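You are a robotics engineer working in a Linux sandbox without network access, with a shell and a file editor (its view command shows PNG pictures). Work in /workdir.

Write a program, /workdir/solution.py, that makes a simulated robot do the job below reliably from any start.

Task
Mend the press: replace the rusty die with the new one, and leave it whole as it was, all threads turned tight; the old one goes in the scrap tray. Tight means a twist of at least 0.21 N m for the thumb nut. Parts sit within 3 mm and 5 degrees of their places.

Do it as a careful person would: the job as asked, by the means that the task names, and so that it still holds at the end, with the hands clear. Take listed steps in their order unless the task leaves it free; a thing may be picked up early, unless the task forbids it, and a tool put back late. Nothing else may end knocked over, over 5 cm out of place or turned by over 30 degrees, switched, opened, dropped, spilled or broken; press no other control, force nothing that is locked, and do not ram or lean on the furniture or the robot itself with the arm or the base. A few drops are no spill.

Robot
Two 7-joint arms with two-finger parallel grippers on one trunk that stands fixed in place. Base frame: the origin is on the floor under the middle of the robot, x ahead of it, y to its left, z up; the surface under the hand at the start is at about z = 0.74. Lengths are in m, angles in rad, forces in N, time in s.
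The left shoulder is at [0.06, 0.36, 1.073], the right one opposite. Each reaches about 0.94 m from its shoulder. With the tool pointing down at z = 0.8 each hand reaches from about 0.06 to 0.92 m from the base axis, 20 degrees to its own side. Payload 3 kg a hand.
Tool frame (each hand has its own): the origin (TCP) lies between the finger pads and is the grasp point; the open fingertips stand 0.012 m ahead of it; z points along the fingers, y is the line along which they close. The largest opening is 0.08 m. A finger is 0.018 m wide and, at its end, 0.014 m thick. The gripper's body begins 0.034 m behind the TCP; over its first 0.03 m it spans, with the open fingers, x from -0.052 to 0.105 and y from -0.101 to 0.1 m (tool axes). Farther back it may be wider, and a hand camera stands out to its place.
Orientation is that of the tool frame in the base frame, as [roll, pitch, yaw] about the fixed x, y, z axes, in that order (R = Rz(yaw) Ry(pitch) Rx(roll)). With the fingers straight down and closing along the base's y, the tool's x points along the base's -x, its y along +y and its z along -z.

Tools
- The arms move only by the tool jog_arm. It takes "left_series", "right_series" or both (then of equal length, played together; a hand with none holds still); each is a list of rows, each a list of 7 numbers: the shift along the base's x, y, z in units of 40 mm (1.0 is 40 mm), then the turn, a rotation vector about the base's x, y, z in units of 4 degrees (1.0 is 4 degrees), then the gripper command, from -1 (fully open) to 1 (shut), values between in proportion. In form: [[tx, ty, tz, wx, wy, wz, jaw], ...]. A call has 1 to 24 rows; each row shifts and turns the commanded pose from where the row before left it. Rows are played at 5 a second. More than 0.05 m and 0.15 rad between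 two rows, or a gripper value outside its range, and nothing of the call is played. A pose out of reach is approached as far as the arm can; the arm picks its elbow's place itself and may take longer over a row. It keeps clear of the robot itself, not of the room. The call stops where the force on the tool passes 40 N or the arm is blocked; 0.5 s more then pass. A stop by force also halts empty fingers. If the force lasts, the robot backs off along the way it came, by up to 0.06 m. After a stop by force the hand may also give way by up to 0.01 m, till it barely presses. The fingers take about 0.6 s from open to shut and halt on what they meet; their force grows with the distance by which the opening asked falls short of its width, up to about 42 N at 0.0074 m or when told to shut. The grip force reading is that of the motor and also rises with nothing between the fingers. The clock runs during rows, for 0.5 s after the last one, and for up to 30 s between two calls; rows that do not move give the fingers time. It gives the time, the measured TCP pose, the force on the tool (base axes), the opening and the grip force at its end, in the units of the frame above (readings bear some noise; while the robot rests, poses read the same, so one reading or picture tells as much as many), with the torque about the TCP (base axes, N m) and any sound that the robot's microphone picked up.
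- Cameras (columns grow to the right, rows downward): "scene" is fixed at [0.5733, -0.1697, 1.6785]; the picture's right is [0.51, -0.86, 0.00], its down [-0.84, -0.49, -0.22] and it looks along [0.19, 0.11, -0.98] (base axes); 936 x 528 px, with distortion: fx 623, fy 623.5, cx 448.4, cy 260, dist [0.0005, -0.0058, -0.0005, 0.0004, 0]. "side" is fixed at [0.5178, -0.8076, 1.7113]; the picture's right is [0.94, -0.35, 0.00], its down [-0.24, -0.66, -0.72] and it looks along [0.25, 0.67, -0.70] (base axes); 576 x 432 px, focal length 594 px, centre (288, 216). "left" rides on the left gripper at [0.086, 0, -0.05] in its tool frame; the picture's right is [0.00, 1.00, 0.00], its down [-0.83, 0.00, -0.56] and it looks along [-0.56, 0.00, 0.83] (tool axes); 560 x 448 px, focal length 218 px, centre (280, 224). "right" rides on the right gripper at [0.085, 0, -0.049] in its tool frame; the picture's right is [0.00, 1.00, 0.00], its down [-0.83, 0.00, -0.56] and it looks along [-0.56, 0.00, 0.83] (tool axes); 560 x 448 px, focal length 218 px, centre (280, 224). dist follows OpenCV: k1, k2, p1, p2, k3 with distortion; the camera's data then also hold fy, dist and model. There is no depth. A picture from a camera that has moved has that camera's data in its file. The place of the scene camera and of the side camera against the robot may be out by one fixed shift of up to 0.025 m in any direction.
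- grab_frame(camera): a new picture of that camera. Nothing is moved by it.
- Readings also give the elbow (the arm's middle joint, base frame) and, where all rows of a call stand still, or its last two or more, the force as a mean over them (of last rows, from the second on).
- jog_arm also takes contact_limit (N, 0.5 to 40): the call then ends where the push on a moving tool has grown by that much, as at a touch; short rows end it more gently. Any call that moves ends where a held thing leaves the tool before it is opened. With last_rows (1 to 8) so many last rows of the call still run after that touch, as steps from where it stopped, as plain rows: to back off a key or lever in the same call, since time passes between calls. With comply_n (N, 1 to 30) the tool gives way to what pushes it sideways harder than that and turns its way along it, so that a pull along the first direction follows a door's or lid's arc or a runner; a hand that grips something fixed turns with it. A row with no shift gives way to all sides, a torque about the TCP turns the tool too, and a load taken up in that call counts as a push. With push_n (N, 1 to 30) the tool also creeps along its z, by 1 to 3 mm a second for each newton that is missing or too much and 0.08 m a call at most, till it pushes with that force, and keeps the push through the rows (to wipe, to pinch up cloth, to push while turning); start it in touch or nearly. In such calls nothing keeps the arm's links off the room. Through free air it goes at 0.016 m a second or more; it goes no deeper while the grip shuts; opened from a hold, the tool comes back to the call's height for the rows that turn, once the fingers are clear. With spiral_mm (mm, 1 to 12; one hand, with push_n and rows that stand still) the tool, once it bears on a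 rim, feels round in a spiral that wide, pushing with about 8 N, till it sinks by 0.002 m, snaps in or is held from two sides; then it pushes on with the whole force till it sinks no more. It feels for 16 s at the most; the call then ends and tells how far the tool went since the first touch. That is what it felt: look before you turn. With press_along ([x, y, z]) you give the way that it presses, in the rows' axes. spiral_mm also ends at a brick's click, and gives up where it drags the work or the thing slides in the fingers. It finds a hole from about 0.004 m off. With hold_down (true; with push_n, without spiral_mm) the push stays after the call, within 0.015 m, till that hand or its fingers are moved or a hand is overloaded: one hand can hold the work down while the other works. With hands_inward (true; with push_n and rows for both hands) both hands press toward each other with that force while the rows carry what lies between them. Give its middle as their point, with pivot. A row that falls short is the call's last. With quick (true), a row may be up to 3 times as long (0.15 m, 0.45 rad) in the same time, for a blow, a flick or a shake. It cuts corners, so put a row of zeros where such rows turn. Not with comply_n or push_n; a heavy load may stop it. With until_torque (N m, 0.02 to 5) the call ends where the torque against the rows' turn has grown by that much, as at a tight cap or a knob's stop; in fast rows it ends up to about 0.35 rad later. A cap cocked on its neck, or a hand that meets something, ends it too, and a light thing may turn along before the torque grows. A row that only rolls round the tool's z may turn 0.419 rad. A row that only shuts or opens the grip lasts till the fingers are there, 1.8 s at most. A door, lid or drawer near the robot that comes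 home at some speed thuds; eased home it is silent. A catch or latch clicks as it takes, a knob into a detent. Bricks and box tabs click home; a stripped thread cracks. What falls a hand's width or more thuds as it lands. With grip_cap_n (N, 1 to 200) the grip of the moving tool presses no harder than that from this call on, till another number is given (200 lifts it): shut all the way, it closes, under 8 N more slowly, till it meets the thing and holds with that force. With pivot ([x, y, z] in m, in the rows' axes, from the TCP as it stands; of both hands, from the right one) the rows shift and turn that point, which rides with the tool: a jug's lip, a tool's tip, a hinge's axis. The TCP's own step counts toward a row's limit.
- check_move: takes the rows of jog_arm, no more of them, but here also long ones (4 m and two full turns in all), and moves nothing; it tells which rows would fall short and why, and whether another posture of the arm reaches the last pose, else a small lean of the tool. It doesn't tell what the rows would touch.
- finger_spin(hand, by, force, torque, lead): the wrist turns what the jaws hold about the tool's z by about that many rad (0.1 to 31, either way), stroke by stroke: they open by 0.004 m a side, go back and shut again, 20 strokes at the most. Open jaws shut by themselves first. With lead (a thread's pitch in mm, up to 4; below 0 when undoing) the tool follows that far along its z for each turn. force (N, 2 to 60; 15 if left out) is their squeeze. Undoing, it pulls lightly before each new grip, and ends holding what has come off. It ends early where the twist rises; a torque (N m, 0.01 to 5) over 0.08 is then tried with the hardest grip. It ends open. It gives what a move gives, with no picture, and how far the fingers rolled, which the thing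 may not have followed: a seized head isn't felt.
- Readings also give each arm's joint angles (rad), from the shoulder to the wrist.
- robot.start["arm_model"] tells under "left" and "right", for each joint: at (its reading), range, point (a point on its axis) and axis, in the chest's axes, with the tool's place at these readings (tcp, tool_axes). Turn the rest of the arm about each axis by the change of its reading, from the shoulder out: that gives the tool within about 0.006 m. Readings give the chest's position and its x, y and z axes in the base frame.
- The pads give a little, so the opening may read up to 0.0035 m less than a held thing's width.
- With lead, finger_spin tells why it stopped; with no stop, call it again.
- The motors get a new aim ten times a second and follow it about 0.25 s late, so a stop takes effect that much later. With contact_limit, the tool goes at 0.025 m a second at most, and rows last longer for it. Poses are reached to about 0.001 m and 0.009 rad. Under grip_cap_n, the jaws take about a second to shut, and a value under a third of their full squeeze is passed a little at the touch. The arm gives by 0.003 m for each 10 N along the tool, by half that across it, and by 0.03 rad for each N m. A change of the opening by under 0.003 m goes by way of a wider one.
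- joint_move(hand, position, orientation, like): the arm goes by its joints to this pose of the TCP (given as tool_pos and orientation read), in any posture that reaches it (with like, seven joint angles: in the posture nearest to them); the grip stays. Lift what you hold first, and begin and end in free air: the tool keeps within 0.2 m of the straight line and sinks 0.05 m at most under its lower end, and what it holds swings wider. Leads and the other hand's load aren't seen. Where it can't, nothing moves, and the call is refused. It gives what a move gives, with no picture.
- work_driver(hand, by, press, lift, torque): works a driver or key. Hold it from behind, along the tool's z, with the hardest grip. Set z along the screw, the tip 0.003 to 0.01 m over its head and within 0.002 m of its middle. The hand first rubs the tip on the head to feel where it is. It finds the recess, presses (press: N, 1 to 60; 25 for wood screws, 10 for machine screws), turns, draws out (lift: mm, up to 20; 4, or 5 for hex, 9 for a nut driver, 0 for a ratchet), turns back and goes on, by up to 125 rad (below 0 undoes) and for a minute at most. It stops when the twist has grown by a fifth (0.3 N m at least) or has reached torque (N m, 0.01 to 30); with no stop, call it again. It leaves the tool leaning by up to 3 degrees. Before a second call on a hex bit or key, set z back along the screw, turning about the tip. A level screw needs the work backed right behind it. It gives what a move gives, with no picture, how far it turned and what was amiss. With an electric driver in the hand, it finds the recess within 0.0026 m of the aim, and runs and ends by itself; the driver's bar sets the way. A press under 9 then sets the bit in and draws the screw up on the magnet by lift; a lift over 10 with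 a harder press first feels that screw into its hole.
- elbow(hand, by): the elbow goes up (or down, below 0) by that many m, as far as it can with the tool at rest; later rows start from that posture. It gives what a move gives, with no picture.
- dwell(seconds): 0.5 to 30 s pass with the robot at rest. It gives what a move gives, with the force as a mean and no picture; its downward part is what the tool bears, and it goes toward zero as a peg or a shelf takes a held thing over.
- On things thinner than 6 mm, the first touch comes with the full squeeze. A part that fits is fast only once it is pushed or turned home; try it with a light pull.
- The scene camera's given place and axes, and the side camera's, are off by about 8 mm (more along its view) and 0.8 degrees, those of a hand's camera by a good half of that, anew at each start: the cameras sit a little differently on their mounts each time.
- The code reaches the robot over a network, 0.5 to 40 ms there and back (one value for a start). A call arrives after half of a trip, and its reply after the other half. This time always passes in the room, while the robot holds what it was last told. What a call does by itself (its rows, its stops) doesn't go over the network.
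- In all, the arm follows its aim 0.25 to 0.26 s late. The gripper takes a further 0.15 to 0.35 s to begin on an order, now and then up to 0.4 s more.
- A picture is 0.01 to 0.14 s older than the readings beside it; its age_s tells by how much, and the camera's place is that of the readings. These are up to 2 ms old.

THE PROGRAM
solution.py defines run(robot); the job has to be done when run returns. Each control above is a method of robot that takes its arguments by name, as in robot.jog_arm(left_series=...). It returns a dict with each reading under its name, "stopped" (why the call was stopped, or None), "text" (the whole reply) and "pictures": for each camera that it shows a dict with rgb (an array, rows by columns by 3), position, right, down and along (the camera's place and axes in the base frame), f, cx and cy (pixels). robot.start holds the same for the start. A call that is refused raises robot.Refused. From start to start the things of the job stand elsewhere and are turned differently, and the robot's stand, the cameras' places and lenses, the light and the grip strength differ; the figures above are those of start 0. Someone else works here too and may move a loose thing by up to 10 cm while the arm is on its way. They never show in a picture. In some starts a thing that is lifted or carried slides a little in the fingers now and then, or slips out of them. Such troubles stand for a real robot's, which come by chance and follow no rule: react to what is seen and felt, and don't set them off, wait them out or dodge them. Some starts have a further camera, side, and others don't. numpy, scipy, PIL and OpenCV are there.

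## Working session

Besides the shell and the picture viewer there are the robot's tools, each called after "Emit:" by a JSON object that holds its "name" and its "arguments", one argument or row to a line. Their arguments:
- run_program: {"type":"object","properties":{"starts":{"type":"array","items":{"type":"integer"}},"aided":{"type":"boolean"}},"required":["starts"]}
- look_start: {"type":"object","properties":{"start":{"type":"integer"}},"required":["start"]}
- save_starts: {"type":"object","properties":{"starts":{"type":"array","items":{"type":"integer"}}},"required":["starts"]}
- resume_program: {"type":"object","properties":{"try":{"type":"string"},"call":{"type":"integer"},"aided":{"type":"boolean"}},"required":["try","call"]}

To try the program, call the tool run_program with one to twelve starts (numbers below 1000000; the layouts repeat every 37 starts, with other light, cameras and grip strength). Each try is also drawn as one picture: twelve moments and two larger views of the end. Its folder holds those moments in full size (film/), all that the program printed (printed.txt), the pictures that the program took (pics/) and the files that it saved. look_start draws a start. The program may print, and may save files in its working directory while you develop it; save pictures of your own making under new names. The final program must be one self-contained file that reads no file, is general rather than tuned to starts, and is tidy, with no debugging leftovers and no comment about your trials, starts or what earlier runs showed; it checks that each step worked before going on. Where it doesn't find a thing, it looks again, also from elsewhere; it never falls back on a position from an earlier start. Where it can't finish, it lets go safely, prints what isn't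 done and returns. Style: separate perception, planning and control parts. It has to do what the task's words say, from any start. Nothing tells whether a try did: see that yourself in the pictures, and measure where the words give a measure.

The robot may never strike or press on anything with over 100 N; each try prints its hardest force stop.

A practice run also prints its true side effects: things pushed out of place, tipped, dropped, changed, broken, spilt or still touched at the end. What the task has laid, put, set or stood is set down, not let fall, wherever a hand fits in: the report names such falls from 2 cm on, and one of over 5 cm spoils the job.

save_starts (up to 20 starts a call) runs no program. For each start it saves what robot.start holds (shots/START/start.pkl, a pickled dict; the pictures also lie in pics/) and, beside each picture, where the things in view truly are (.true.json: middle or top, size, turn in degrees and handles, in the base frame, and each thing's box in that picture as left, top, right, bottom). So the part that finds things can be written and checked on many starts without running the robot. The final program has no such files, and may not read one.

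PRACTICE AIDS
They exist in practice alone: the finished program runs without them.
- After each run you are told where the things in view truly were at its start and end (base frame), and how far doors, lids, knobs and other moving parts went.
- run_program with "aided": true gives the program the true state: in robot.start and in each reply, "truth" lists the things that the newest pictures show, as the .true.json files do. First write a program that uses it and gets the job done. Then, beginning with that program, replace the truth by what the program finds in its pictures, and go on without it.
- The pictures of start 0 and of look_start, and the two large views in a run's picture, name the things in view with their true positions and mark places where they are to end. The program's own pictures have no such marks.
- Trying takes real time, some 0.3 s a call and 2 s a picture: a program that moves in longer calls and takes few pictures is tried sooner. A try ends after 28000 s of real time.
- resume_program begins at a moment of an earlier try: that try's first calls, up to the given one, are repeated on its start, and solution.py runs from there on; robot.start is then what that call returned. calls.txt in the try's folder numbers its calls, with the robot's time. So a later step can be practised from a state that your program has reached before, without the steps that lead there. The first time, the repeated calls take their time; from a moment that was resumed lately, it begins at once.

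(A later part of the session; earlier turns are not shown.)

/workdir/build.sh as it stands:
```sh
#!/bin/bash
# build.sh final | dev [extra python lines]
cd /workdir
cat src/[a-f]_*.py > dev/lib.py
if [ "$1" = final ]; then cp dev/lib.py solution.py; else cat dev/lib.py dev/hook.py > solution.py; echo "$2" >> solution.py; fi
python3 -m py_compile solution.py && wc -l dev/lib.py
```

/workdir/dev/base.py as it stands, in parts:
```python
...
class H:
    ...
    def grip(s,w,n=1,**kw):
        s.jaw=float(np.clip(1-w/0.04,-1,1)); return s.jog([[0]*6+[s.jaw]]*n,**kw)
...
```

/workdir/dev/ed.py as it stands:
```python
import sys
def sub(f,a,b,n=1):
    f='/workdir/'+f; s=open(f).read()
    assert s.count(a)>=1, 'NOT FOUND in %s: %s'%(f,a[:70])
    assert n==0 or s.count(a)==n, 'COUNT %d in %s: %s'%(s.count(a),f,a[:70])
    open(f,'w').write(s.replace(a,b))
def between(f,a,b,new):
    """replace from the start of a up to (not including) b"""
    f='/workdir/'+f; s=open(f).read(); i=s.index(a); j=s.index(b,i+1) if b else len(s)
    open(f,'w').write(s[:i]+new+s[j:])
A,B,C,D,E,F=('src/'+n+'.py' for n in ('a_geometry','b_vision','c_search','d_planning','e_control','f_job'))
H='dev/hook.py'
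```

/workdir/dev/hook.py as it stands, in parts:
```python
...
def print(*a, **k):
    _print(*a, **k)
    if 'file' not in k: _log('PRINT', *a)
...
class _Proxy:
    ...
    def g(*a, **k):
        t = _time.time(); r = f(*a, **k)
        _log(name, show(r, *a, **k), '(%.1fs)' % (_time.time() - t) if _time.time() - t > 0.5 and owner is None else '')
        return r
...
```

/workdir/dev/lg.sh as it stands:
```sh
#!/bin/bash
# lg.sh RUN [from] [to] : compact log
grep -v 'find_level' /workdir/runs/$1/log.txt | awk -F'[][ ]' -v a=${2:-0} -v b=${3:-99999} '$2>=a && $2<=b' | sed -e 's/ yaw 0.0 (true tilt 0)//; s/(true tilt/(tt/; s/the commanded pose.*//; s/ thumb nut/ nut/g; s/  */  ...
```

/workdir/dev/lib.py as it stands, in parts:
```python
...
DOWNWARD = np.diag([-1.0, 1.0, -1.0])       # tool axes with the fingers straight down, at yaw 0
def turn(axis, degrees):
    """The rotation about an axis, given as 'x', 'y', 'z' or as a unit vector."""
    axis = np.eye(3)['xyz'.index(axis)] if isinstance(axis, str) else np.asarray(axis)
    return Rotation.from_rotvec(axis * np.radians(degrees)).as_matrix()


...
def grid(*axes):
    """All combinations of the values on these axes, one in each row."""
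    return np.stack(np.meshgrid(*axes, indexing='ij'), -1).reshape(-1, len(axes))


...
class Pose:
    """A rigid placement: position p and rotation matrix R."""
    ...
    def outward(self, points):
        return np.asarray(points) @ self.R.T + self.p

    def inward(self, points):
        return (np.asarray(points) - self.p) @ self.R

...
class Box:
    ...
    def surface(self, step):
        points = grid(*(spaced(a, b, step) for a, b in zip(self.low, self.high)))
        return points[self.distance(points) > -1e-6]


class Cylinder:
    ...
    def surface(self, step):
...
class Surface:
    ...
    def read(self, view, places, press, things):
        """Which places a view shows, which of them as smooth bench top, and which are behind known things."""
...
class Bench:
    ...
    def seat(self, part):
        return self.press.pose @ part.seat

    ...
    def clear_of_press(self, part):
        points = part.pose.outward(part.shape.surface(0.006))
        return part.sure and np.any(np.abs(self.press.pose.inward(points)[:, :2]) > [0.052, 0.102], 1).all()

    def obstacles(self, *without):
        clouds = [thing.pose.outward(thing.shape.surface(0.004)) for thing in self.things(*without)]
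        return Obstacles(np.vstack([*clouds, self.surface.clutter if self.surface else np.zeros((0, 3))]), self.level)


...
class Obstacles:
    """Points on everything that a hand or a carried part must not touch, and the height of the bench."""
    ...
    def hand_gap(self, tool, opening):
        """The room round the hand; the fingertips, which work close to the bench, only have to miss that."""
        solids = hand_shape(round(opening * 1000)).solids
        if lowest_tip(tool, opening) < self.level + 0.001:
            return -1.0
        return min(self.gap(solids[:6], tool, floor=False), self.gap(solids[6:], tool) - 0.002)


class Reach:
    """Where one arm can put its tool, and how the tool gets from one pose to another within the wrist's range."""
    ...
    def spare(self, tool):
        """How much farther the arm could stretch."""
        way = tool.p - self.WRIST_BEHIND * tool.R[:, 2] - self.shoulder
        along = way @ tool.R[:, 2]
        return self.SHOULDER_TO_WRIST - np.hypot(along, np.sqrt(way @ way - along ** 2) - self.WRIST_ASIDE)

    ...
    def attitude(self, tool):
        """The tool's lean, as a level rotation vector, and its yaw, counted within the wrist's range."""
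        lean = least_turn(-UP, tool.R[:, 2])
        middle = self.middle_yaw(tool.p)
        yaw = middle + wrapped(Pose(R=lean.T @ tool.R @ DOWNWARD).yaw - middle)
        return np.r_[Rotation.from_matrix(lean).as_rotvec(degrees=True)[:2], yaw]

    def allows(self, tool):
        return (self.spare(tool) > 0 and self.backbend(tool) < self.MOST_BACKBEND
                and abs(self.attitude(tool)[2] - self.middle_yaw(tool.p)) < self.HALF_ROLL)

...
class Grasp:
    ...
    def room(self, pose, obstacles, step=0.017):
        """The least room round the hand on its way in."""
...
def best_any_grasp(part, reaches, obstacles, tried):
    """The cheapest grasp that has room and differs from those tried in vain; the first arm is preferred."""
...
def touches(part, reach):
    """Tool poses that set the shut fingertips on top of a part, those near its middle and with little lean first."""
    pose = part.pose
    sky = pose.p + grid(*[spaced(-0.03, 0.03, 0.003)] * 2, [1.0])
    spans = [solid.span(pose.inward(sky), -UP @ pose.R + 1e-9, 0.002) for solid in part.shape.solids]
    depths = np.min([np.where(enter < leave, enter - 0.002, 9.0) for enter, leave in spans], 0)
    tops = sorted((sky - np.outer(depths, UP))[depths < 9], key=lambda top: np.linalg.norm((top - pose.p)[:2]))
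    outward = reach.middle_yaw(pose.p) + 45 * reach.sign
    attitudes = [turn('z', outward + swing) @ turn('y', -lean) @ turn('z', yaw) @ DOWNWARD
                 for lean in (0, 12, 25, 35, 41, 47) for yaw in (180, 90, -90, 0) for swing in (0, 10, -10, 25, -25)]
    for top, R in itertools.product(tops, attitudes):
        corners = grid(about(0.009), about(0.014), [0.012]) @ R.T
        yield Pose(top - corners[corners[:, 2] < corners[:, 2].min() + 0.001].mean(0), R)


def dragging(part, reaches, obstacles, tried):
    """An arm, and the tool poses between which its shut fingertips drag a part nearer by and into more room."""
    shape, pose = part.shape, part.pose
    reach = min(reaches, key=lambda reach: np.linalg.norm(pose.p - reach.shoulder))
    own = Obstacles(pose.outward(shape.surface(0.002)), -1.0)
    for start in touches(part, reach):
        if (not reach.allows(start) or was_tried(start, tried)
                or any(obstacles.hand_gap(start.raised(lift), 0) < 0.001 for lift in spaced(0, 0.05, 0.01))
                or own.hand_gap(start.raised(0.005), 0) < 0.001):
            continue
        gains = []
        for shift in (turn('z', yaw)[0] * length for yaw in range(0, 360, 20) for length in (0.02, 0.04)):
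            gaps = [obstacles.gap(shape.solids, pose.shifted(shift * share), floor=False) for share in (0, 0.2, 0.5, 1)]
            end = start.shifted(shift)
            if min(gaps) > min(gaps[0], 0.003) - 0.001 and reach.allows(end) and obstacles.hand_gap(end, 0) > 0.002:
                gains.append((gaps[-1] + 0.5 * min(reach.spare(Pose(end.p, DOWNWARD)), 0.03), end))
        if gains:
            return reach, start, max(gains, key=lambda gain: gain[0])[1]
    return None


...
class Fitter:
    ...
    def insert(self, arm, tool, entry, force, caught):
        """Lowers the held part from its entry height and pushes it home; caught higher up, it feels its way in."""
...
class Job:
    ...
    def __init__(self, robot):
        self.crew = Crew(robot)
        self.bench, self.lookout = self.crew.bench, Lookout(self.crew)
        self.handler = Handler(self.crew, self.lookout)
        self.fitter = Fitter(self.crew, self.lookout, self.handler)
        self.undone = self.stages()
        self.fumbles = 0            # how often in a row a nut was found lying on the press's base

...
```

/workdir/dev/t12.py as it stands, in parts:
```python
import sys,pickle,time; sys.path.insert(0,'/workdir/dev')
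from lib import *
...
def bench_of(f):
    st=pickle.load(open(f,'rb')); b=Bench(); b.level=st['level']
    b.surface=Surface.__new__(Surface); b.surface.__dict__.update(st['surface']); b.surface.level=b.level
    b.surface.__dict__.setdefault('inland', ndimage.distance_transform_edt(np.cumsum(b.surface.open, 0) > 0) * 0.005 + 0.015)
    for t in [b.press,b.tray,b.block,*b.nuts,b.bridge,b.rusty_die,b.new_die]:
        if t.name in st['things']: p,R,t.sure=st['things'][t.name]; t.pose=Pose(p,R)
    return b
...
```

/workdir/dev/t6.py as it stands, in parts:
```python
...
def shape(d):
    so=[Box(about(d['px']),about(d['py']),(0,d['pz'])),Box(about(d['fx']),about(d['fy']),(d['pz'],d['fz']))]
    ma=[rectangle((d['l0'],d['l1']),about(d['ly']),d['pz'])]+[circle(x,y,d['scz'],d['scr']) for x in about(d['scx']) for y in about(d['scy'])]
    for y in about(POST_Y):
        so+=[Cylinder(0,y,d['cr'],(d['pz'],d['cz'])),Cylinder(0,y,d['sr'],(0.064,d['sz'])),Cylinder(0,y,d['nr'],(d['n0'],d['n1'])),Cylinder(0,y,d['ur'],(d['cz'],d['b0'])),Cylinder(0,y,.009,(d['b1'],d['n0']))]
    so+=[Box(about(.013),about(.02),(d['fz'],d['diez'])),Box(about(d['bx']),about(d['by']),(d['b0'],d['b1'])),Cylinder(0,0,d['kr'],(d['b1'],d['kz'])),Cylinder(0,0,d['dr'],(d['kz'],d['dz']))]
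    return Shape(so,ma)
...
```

```bash
cd /workdir && W=200 dev/lg.sh 045_start187 60 | grep -v "held\|placing" | head -12;  W=200 dev/lg.sh 045_start187 250 | tail -12; echo; W=230 dev/lg.sh 045_start196 200 | tail -32
```

```text
[72 166s] STRESS drop right nut
[73 170s] PRINT Trouble: the right nut slipped out of the fingers.
[79 178s] recognise right nut [77, 79] 0.27/0.23 [0.7958 -0.1544 0.765 ] yaw -6.2 tilt 0.0 ERR [-91.2 -151.4 18. ] yaw 0.0 (tt 180) (2.6s)
[85 189s] recognise right nut [81, 83, 85] 0.55/0.46 [0.888 -0.0019 0.7466] yaw -147.1 tilt 177.8 ERR [1. 1.1 -0.4] yaw 0.0 (tt 180) (3.3s)
[95 200s] recognise right nut [87, 89, 91, 93, 95] 0.69/0.47 [0.8871 -0.0035 0.747 ] yaw -144.9 tilt 180.0 ERR [0.1 -0.5 -0. ] yaw 0.0 (tt 180) (5.4s)
[95 200s] ===== take_off ['left nut'] real 255
[146 300s] ===== set_aside ['bridge'] real 316
[159 323s] ===== set_aside ['right nut'] real 334
[159 323s] ===== set_aside ['left nut'] real 334
[159 323s] ===== scrap [] real 334
[173 343s] confirm rusty die 0.47 gap 0.9 mm 0.3 deg [0.8287 0.3064 0.7575] yaw 0.0 tilt 0.0 ERR [-0.3 -0.6 0.5]
[173 343s] ===== put_back ['new die'] real 349
[309 611s] dragging None 
[309 611s] PRINT Trouble: the right nut lay where no hand could take it.
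[314 620s] recognise right nut [312, 314] 0.65/0.45 [0.8873 -0.0036 0.747 ] yaw -121.3 tilt 180.0 ERR [0.3 -0.6 -0. ] yaw 0.0 (tt 180) (2.8s)
[314 620s] best_any_grasp None (1.4s)
[314 620s] dragging None 
[314 620s] PRINT Trouble: the right nut lay where no hand could take it.
[319 629s] recognise right nut [317, 319] 0.68/0.44 [0.8869 -0.0035 0.747 ] yaw -134.7 tilt 180.0 ERR [-0.1 -0.5 -0. ] yaw 0.0 (tt 180) (2.5s)
[319 629s] best_any_grasp None (1.5s)
[319 629s] dragging None 
[319 629s] PRINT Trouble: the right nut lay where no hand could take it.
[320 635s] PRINT Stopped: the same stage went wrong again and again. Not done: screw the right nut on tight; screw the left nut on tight.
[321 639s] END real 693

[226 471s] confirm bridge 0.63 gap 0.4 mm 0.2 deg [0.6161 0.0899 0.7613] yaw 0.2 tilt 90.0 ERR [0.1 -0.1 0.3] yaw -0.8 (tt 90)
[231 478s] best_placing bridge [0.6736 0.092 0.7932] att [18. -49. -160.] tilt 32 yaw 20 
[233 481s] find_held bridge 0.64 d [0. 0.6 -1.6] ang 0.0 [0.6676 0.0884 0.8064] yaw 20.0 tilt 32.3 ERR [-1.4 0.4 1.4] yaw 0.0 (tt 32) (0.6s)
[241 489s] recognise bridge [239, 241] 0.64/0.16 [0.6839 0.0956 0.7613] yaw 18.9 tilt 90.0 ERR [-0.1 -0.4 0.3] yaw -0.1 (tt 90) (21.1s)
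[241 489s] best_any_grasp bridge left w 0.027 att [-5. 14. -176.] room 0.0011 spare 0.055 (4.0s)
[243 506s] confirm bridge 0.67 gap 0.5 mm 0.2 deg [0.6836 0.0952 0.7613] yaw 18.7 tilt 90.0 ERR [-0.4 -0.8 0.3] yaw -0.3 (tt 90)
[250 513s] best_placing bridge [0.675 0.083 0.7988] att [21. -48. -157.] tilt 23 yaw 23 
[252 516s] find_held bridge 0.41 d [0. 1. 3.5] ang 8.4 [0.6703 0.0798 0.8038] yaw 23.3 tilt 15.0 ERR [1.3 0.8 0.8] yaw -2.7 (tt 18) (0.7s)
[252 516s] best_placing bridge [0.6722 0.0826 0.8007] att [18. -49. -160.] tilt 15 yaw 20 
[261 526s] recognise bridge [259, 261] 0.70/0.20 [0.6565 0.0748 0.7733] yaw 22.5 tilt 0.0 ERR [0.5 -0.2 0.3] yaw -0.5 (tt 0) (23.9s)
[263 543s] confirm bridge 0.65 gap 0.4 mm 0.0 deg [0.6562 0.0749 0.7733] yaw 22.6 tilt 0.0 ERR [0.2 -0.1 0.3] yaw -0.4 (tt 0)
[269 552s] find_held bridge 0.54 d [0. 0.3 -0.3] ang 0.0 [0.7692 0.0851 0.8664] yaw -0.2 tilt 0.2 ERR [0.2 0.1 0.4] yaw -0.2 (tt 1) 
[276 561s] confirm bridge 0.72 gap 0.4 mm 0.0 deg [0.7682 0.0853 0.8073] yaw -0.1 tilt 0.0 ERR [0.2 0.3 0.3] yaw -0.1 (tt 0)
[276 561s] ===== fasten ['right nut'] real 644
[278 563s] confirm right nut 0.62 gap 2.7 mm 0.0 deg [0.7076 0.2479 0.7473] yaw 159.9 tilt 0.0 ERR [0.6 -0.1 0.3]
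[282 569s] STRESS drop right nut
[283 569s] NOTE jog_arm {} heard: thud, thud
[283 574s] PRINT Trouble: the right nut slipped out of the fingers.
[289 585s] recognise right nut [287, 289] 0.25/0.22 [0.7181 0.1185 0.7671] yaw -98.7 tilt 90.0 ERR [10.1 -209.5 20.1] (3.1s)
[297 601s] recognise right nut [291, 294, 296] 0.36/0.33 [0.7281 0.1018 0.7593] yaw -144.1 tilt 180.0 ERR [20.1 -226.2 12.3] ; 0.29/0.27 [0.9878 -0.4747 0.7627] yaw -49.8 tilt 94.4 ERR [279.8 -802.7 15.7] yaw 0.0 (tt 0) (6.3s)
[301 614s] recognise right nut [299, 301] 0.33/0.25 [0.7846 0.1506 0.8227] yaw 168.5 tilt 82.9 ERR [76.6 -177.4 75.7] (2.4s)
[307 628s] recognise right nut [303, 305, 307] 0.22/0.21 [0.765 0.0456 0.8136] yaw -20.4 tilt 1.4 ERR [57. -282.4 66.6] (4.4s)
[312 642s] recognise right nut [310, 312] 0.28/0.26 [1.0894 -0.4745 0.7551] yaw 175.7 tilt 90.0 ERR [381.4 -802.5 8.1] (2.7s)
[312 642s] recognise right nut [] 0.00/0.00 [0.768 0.027 0.8153] yaw -0.1 tilt 0.0 ERR [60. -301. 68.3] 
[321 660s] recognise right nut [315, 318, 320] 0.29/0.28 [0.7989 0.1782 0.7593] yaw -142.4 tilt 180.0 ERR [90.9 -149.8 12.3] ; 0.28/0.25 [0.9881 -0.4752 0.7607] yaw -105.2 tilt 92.9 ERR [280.1 -803.2 13.7] yaw 0.0 (tt 0) (6.3s)
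[326 678s] recognise right nut [323, 326] 0.21/0.19 [0.7765 0.1029 0.8153] yaw 0.8 tilt 0.0 ERR [68.5 -225.1 68.3] (3.7s)
[331 689s] recognise right nut [329, 331] 0.26/0.26 [1.1133 -0.477 0.7551] yaw 174.7 tilt 90.0 ERR [405.3 -805. 8.1] (2.8s)
[340 703s] recognise right nut [334, 337, 339] 0.37/0.29 [0.7873 0.4306 0.7513] yaw -7.1 tilt 0.0 ERR [79.3 102.6 4.3] ; 0.27/0.25 [0.9139 0.2152 0.7551] yaw 98.3 tilt 90.0 ERR [205.9 -112.8 8.1] yaw 0.0 (tt 0) (5.6s)
[344 717s] recognise right nut [342, 344] 0.24/0.21 [0.77 0.425 0.7551] yaw -92.2 tilt 90.0 ERR [62. 97. 8.1] (3.2s)
[348 728s] recognise right nut [346, 348] 0.21/0.19 [0.8708 0.2856 0.7513] yaw -136.8 tilt 180.0 ERR [162.8 -42.4 4.3] (3.5s)
[348 728s] PRINT Stopped: the right nut is not to be seen. Not done: screw the right nut on tight; screw the left nut on tight.
[349 736s] END real 794
```

View /workdir/runs/045_start196/film.png

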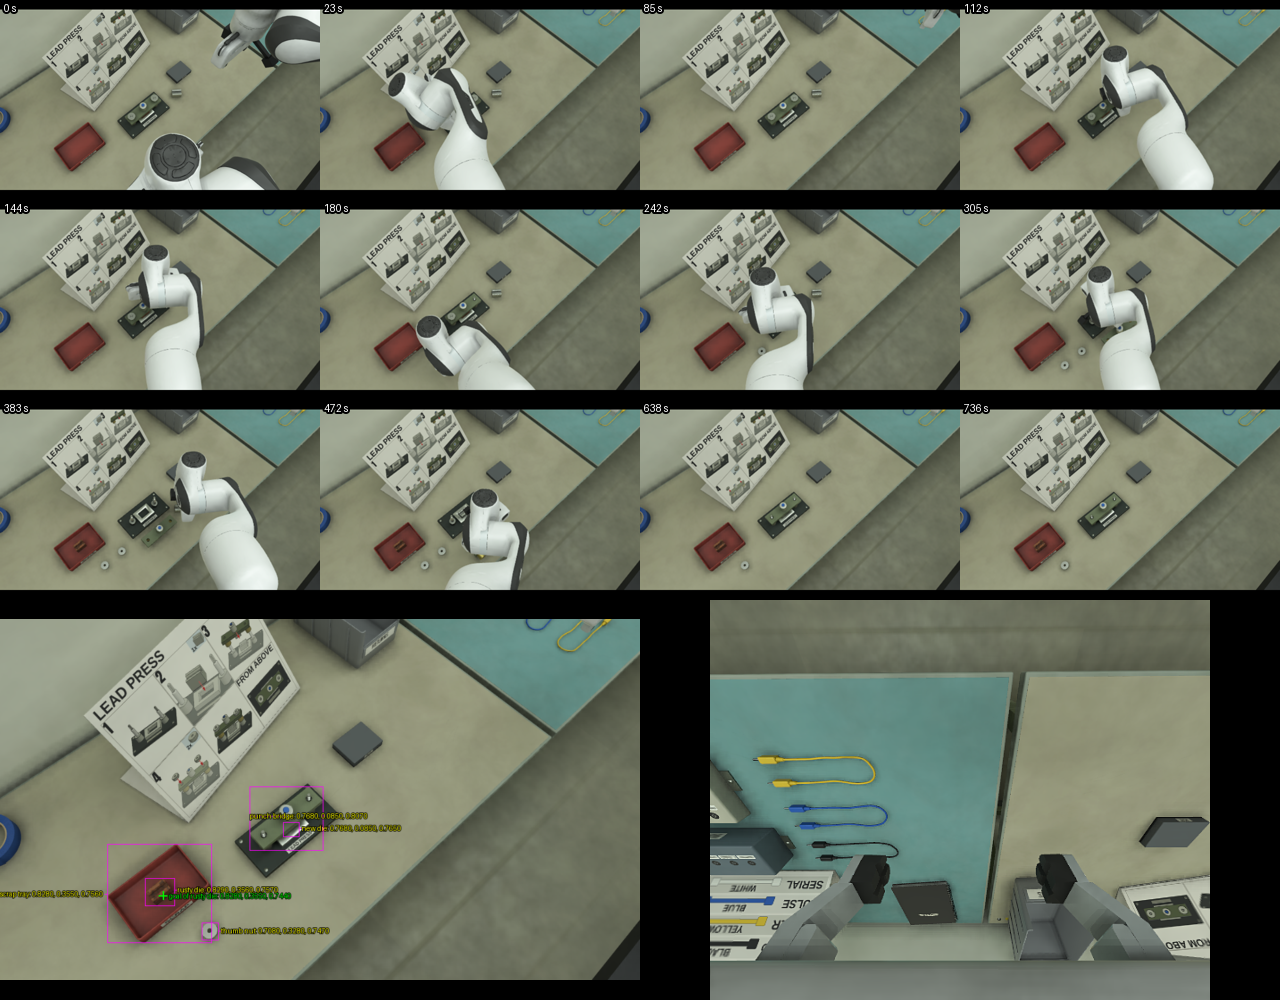

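```bash
cd /workdir && cat > dev/t43.py <<'EOF'
from t12 import *
import glob, multiprocessing as mp
R=[Reach('left'),Reach('right')]
def one(a):
    x,y,bridge=a
    b=bench_of('/workdir/runs/045_start187/state0173.pkl'); nut=b.nuts[0]
    nut.pose=Pose([x,y,0.747],turn('x',180))
    if bridge: b.bridge.pose=b.seat(b.bridge)
    t0=time.time(); g=best_any_grasp(nut,R[::-1],b.obstacles(nut),[]); s='%s '%(a,)
    if g: return s+'grasp %s w %.3f att %s room %.4f'%(g.reach.side,g.grip.width,g.reach.attitude(nut.pose@g.tool).round(),g.room(nut.pose,b.obstacles(nut)))
    d=dragging(nut,R,b.obstacles(nut),[])
    return s+('DRAG %s by %s'%(d[0].attitude(d[1]).round(),(d[2].p-d[1].p).round(3)) if d else 'NOTHING')
if __name__=='__main__':
    with mp.Pool(2) as p:
        for s in p.imap(one,[(x,y,br) for x,y in ((0.887,-0.0035),(0.87,0.0),(0.85,0.0),(0.84,0.03),(0.86,0.035),(0.88,0.06),(0.88,-0.05),(0.9,-0.08)) for br in (0,1)]): print(s,flush=True)
EOF
cd dev; OMP_NUM_THREADS=1 python3 t43.py; cd ..; python3 - <<'EOF'
import glob,re,collections
nat=collections.Counter(); inj=collections.Counter(); n=0
for f in glob.glob('/workdir/runs/0[34][0-9]_*/log.txt'):
    t=open(f).read()
    if "survey" not in t: continue
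    n+=1; pend=None
    for l in t.split('\n'):
        if 'STRESS drop' in l: pend=1
        m=re.search(r'the (?:left |right )?(.*) slipped',l)
        if m: (inj if pend else nat)[m[1]]+=1; pend=None
print(n,nat,inj)
EOF
```

```text
(0.887, -0.0035, 0) NOTHING
(0.887, -0.0035, 1) NOTHING
(0.87, 0.0, 0) NOTHING
(0.87, 0.0, 1) NOTHING
(0.85, 0.0, 0) DRAG [   0.  -35. -179.] by [0.003 0.02  0.   ]
(0.85, 0.0, 1) NOTHING
(0.84, 0.03, 0) grasp left w 0.030 att [  0. -20.   0.] room 0.0035
(0.84, 0.03, 1) NOTHING
(0.86, 0.035, 0) grasp left w 0.030 att [   0.  -30. -180.] room 0.0017
(0.86, 0.035, 1) NOTHING
(0.88, 0.06, 0) DRAG [ -12.  -33. -200.] by [0.01  0.017 0.   ]
(0.88, 0.06, 1) NOTHING
(0.88, -0.05, 0) DRAG [ 12. -33. 201.] by [ 0.003 -0.02   0.   ]
(0.88, -0.05, 1) NOTHING
(0.9, -0.08, 0) grasp right w 0.030 att [ 12. -43. 195.] room 0.0049
(0.9, -0.08, 1) DRAG [  6. -41. 188.] by [-0.007 -0.039  0.   ]
84 Counter({'thumb nut': 20, 'rusty die': 14, 'bridge': 11, 'new die': 11}) Counter({'thumb nut': 82, 'bridge': 35, 'rusty die': 24, 'new die': 23})
```

```bash
cd /workdir && cat > /tmp/e6.py <<'EOF'
import sys
sys.path.insert(0,'/workdir/dev')
from ed import *
sub(D, """        points = part.pose.outward(part.shape.surface(0.006))
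        return part.sure and np.any(np.abs(self.press.pose.inward(points)[:, :2]) > [0.052, 0.102], 1).all()
""", """        \"\"\"Whether a part lies neither on the press nor behind it.\"\"\"
        x, y, _ = self.press.pose.inward(part.pose.outward(part.shape.surface(0.006))).T
        return part.sure and np.all((x < -0.052) | (np.abs(y) > 0.102))
""")
sub(D, """    reach = min(reaches, key=lambda reach: np.linalg.norm(pose.p - reach.shoulder))
    own = Obstacles(pose.outward(shape.surface(0.002)), -1.0)
    for start in touches(part, reach):
""", """    nearest_first = sorted(reaches, key=lambda reach: np.linalg.norm(pose.p - reach.shoulder))
    own = Obstacles(pose.outward(shape.surface(0.002)), -1.0)
    for reach, start in ((reach, start) for reach in nearest_first for start in touches(part, reach)):
""")
sub(D, "for swing in (0, 10, -10, 25, -25)]", "for swing in (0, 10, -10, 25, -25, 40, -40)]")
sub(D, """    attitudes = [turn('z', outward + swing) @ turn('y', -lean) @ turn('z', yaw) @ DOWNWARD
                 for lean in (0, 12, 25, 35, 41, 47) for yaw in (180, 90, -90, 0) for swing in (0, 10, -10, 25, -25, 40, -40)]
""", """    attitudes = [turn('z', outward + swing) @ turn('y', -lean) @ turn('z', yaw) @ DOWNWARD
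                 for lean, yaw, swing in grid((0, 12, 25, 30, 35, 41, 47), (180, 90, -90, 0), (0, 10, -10, 25, -25, 40, -40))]
""")
sub(F, "how often in a row a nut was found lying on the press's base", "how often in a row a nut was found lying on or behind the press")
EOF
python3 /tmp/e6.py; ./build.sh dev; cd dev; time OMP_NUM_THREADS=1 python3 t43.py
cat > t44.py <<'EOF'
from t12 import *
R=[Reach('left'),Reach('right')]
b=bench_of('/workdir/runs/045_start187/state0173.pkl'); nut=b.nuts[0]
for p in ([0.887,-0.0035,0.747],[0.87,0,0.747]):
  nut.pose=Pose(p,turn('x',180)); ob=b.obstacles(nut)
  print('clutter', np.sort(np.linalg.norm(b.surface.clutter[:,:2]-nut.pose.p[:2],axis=1))[:1])
  for r in R:
    res=[]
    for s in touches(nut,r):
        if r.spare(s)>-0.01 and np.linalg.norm((s.p-nut.pose.p)[:2])<0.02: res.append((min(ob.hand_gap(s,0),r.spare(s)),ob.hand_gap(s,0),r.spare(s),r.allows(s),r.attitude(s).round()))
    res.sort(key=lambda x:-x[0]); print(p,r.side,len(res)); [print('   ',np.round(x[1:3],4),x[3:]) for x in res[:3]]
EOF
python3 t44.py
```

```text
2128 dev/lib.py
(0.887, -0.0035, 0) NOTHING
(0.887, -0.0035, 1) NOTHING
(0.87, 0.0, 0) DRAG [ 14. -32. 204.] by [ 0.003 -0.02   0.   ]
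(0.87, 0.0, 1) NOTHING
(0.85, 0.0, 0) DRAG [   0.  -30. -179.] by [0.007 0.039 0.   ]
(0.85, 0.0, 1) NOTHING
(0.84, 0.03, 0) grasp left w 0.030 att [  0. -20.   0.] room 0.0035
(0.84, 0.03, 1) NOTHING
(0.86, 0.035, 0) grasp left w 0.030 att [   0.  -30. -180.] room 0.0017
(0.86, 0.035, 1) NOTHING
(0.88, 0.06, 0) DRAG [ -12.  -33. -200.] by [0.01  0.017 0.   ]
(0.88, 0.06, 1) NOTHING
(0.88, -0.05, 0) DRAG [ 12. -33. 201.] by [ 0.003 -0.02   0.   ]
(0.88, -0.05, 1) DRAG [  6. -29. 191.] by [-0.003 -0.02   0.   ]
(0.9, -0.08, 0) grasp right w 0.030 att [ 12. -43. 195.] room 0.0049
(0.9, -0.08, 1) DRAG [  6. -41. 188.] by [-0.007 -0.039  0.   ]
clutter [0.048]
[0.887, -0.0035, 0.747] left 352
    [-0.0035 -0.0058] (np.False_, array([ -10.,  -40., -194.]))
    [-0.0042 -0.0061] (np.False_, array([ -10.,  -40., -194.]))
    [-0.0062 -0.0047] (np.False_, array([ -11.,  -46., -194.]))
[0.887, -0.0035, 0.747] right 608
    [-0.0034 -0.0031] (np.False_, array([ 23., -34., 213.]))
    [-0.003  -0.0035] (np.False_, array([ 23., -34., 213.]))
    [-0.0045 -0.0042] (np.False_, array([ 23., -34., 213.]))
clutter [0.065]
[0.87, 0, 0.747] left 2956
    [-0.0002 -0.0005] (np.False_, array([  -8.,  -34., -194.]))
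    [ 0.001  -0.0008] (np.False_, array([  -8.,  -34., -194.]))
    [-0.0008  0.0007] (np.True_, array([  -8.,  -34., -194.]))
[0.87, 0, 0.747] right 2956
    [0.0022 0.0013] (np.False_, array([ 20., -29., 214.]))
    [0.0015 0.001 ] (np.False_, array([ 20., -29., 214.]))
    [0.0008 0.0025] (np.False_, array([ 20., -29., 214.]))
real	1m9.750s
user	2m16.833s
sys	0m0.177s
```

```bash
cd /workdir && awk 'length>120{print FILENAME": "FNR}' src/*.py; grep -n "attitudes = \[" -A4 src/d_planning.py; wc -l src/*.py; cat build.sh
```

```text
src/d_planning.py: 367
366:    attitudes = [turn('z', outward + swing) @ turn('y', -lean) @ turn('z', yaw) @ DOWNWARD
367-                 for lean, yaw, swing in grid((0, 12, 25, 30, 35, 41, 47), (180, 90, -90, 0), (0, 10, -10, 25, -25, 40, -40))]
368-    for top, R in itertools.product(tops, attitudes):
369-        corners = grid(about(0.009), about(0.014), [0.012]) @ R.T
370-        yield Pose(top - corners[corners[:, 2] < corners[:, 2].min() + 0.001].mean(0), R)
   360 src/a_geometry.py
   249 src/b_vision.py
   324 src/c_search.py
   391 src/d_planning.py
   178 src/e_control.py
   626 src/f_job.py
  2128 total
#!/bin/bash
# build.sh final | dev [extra python lines]
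cd /workdir
cat src/[a-f]_*.py > dev/lib.py
if [ "$1" = final ]; then cp dev/lib.py solution.py; else cat dev/lib.py dev/hook.py > solution.py; echo "$2" >> solution.py; fi
python3 -m py_compile solution.py && wc -l dev/lib.py
```

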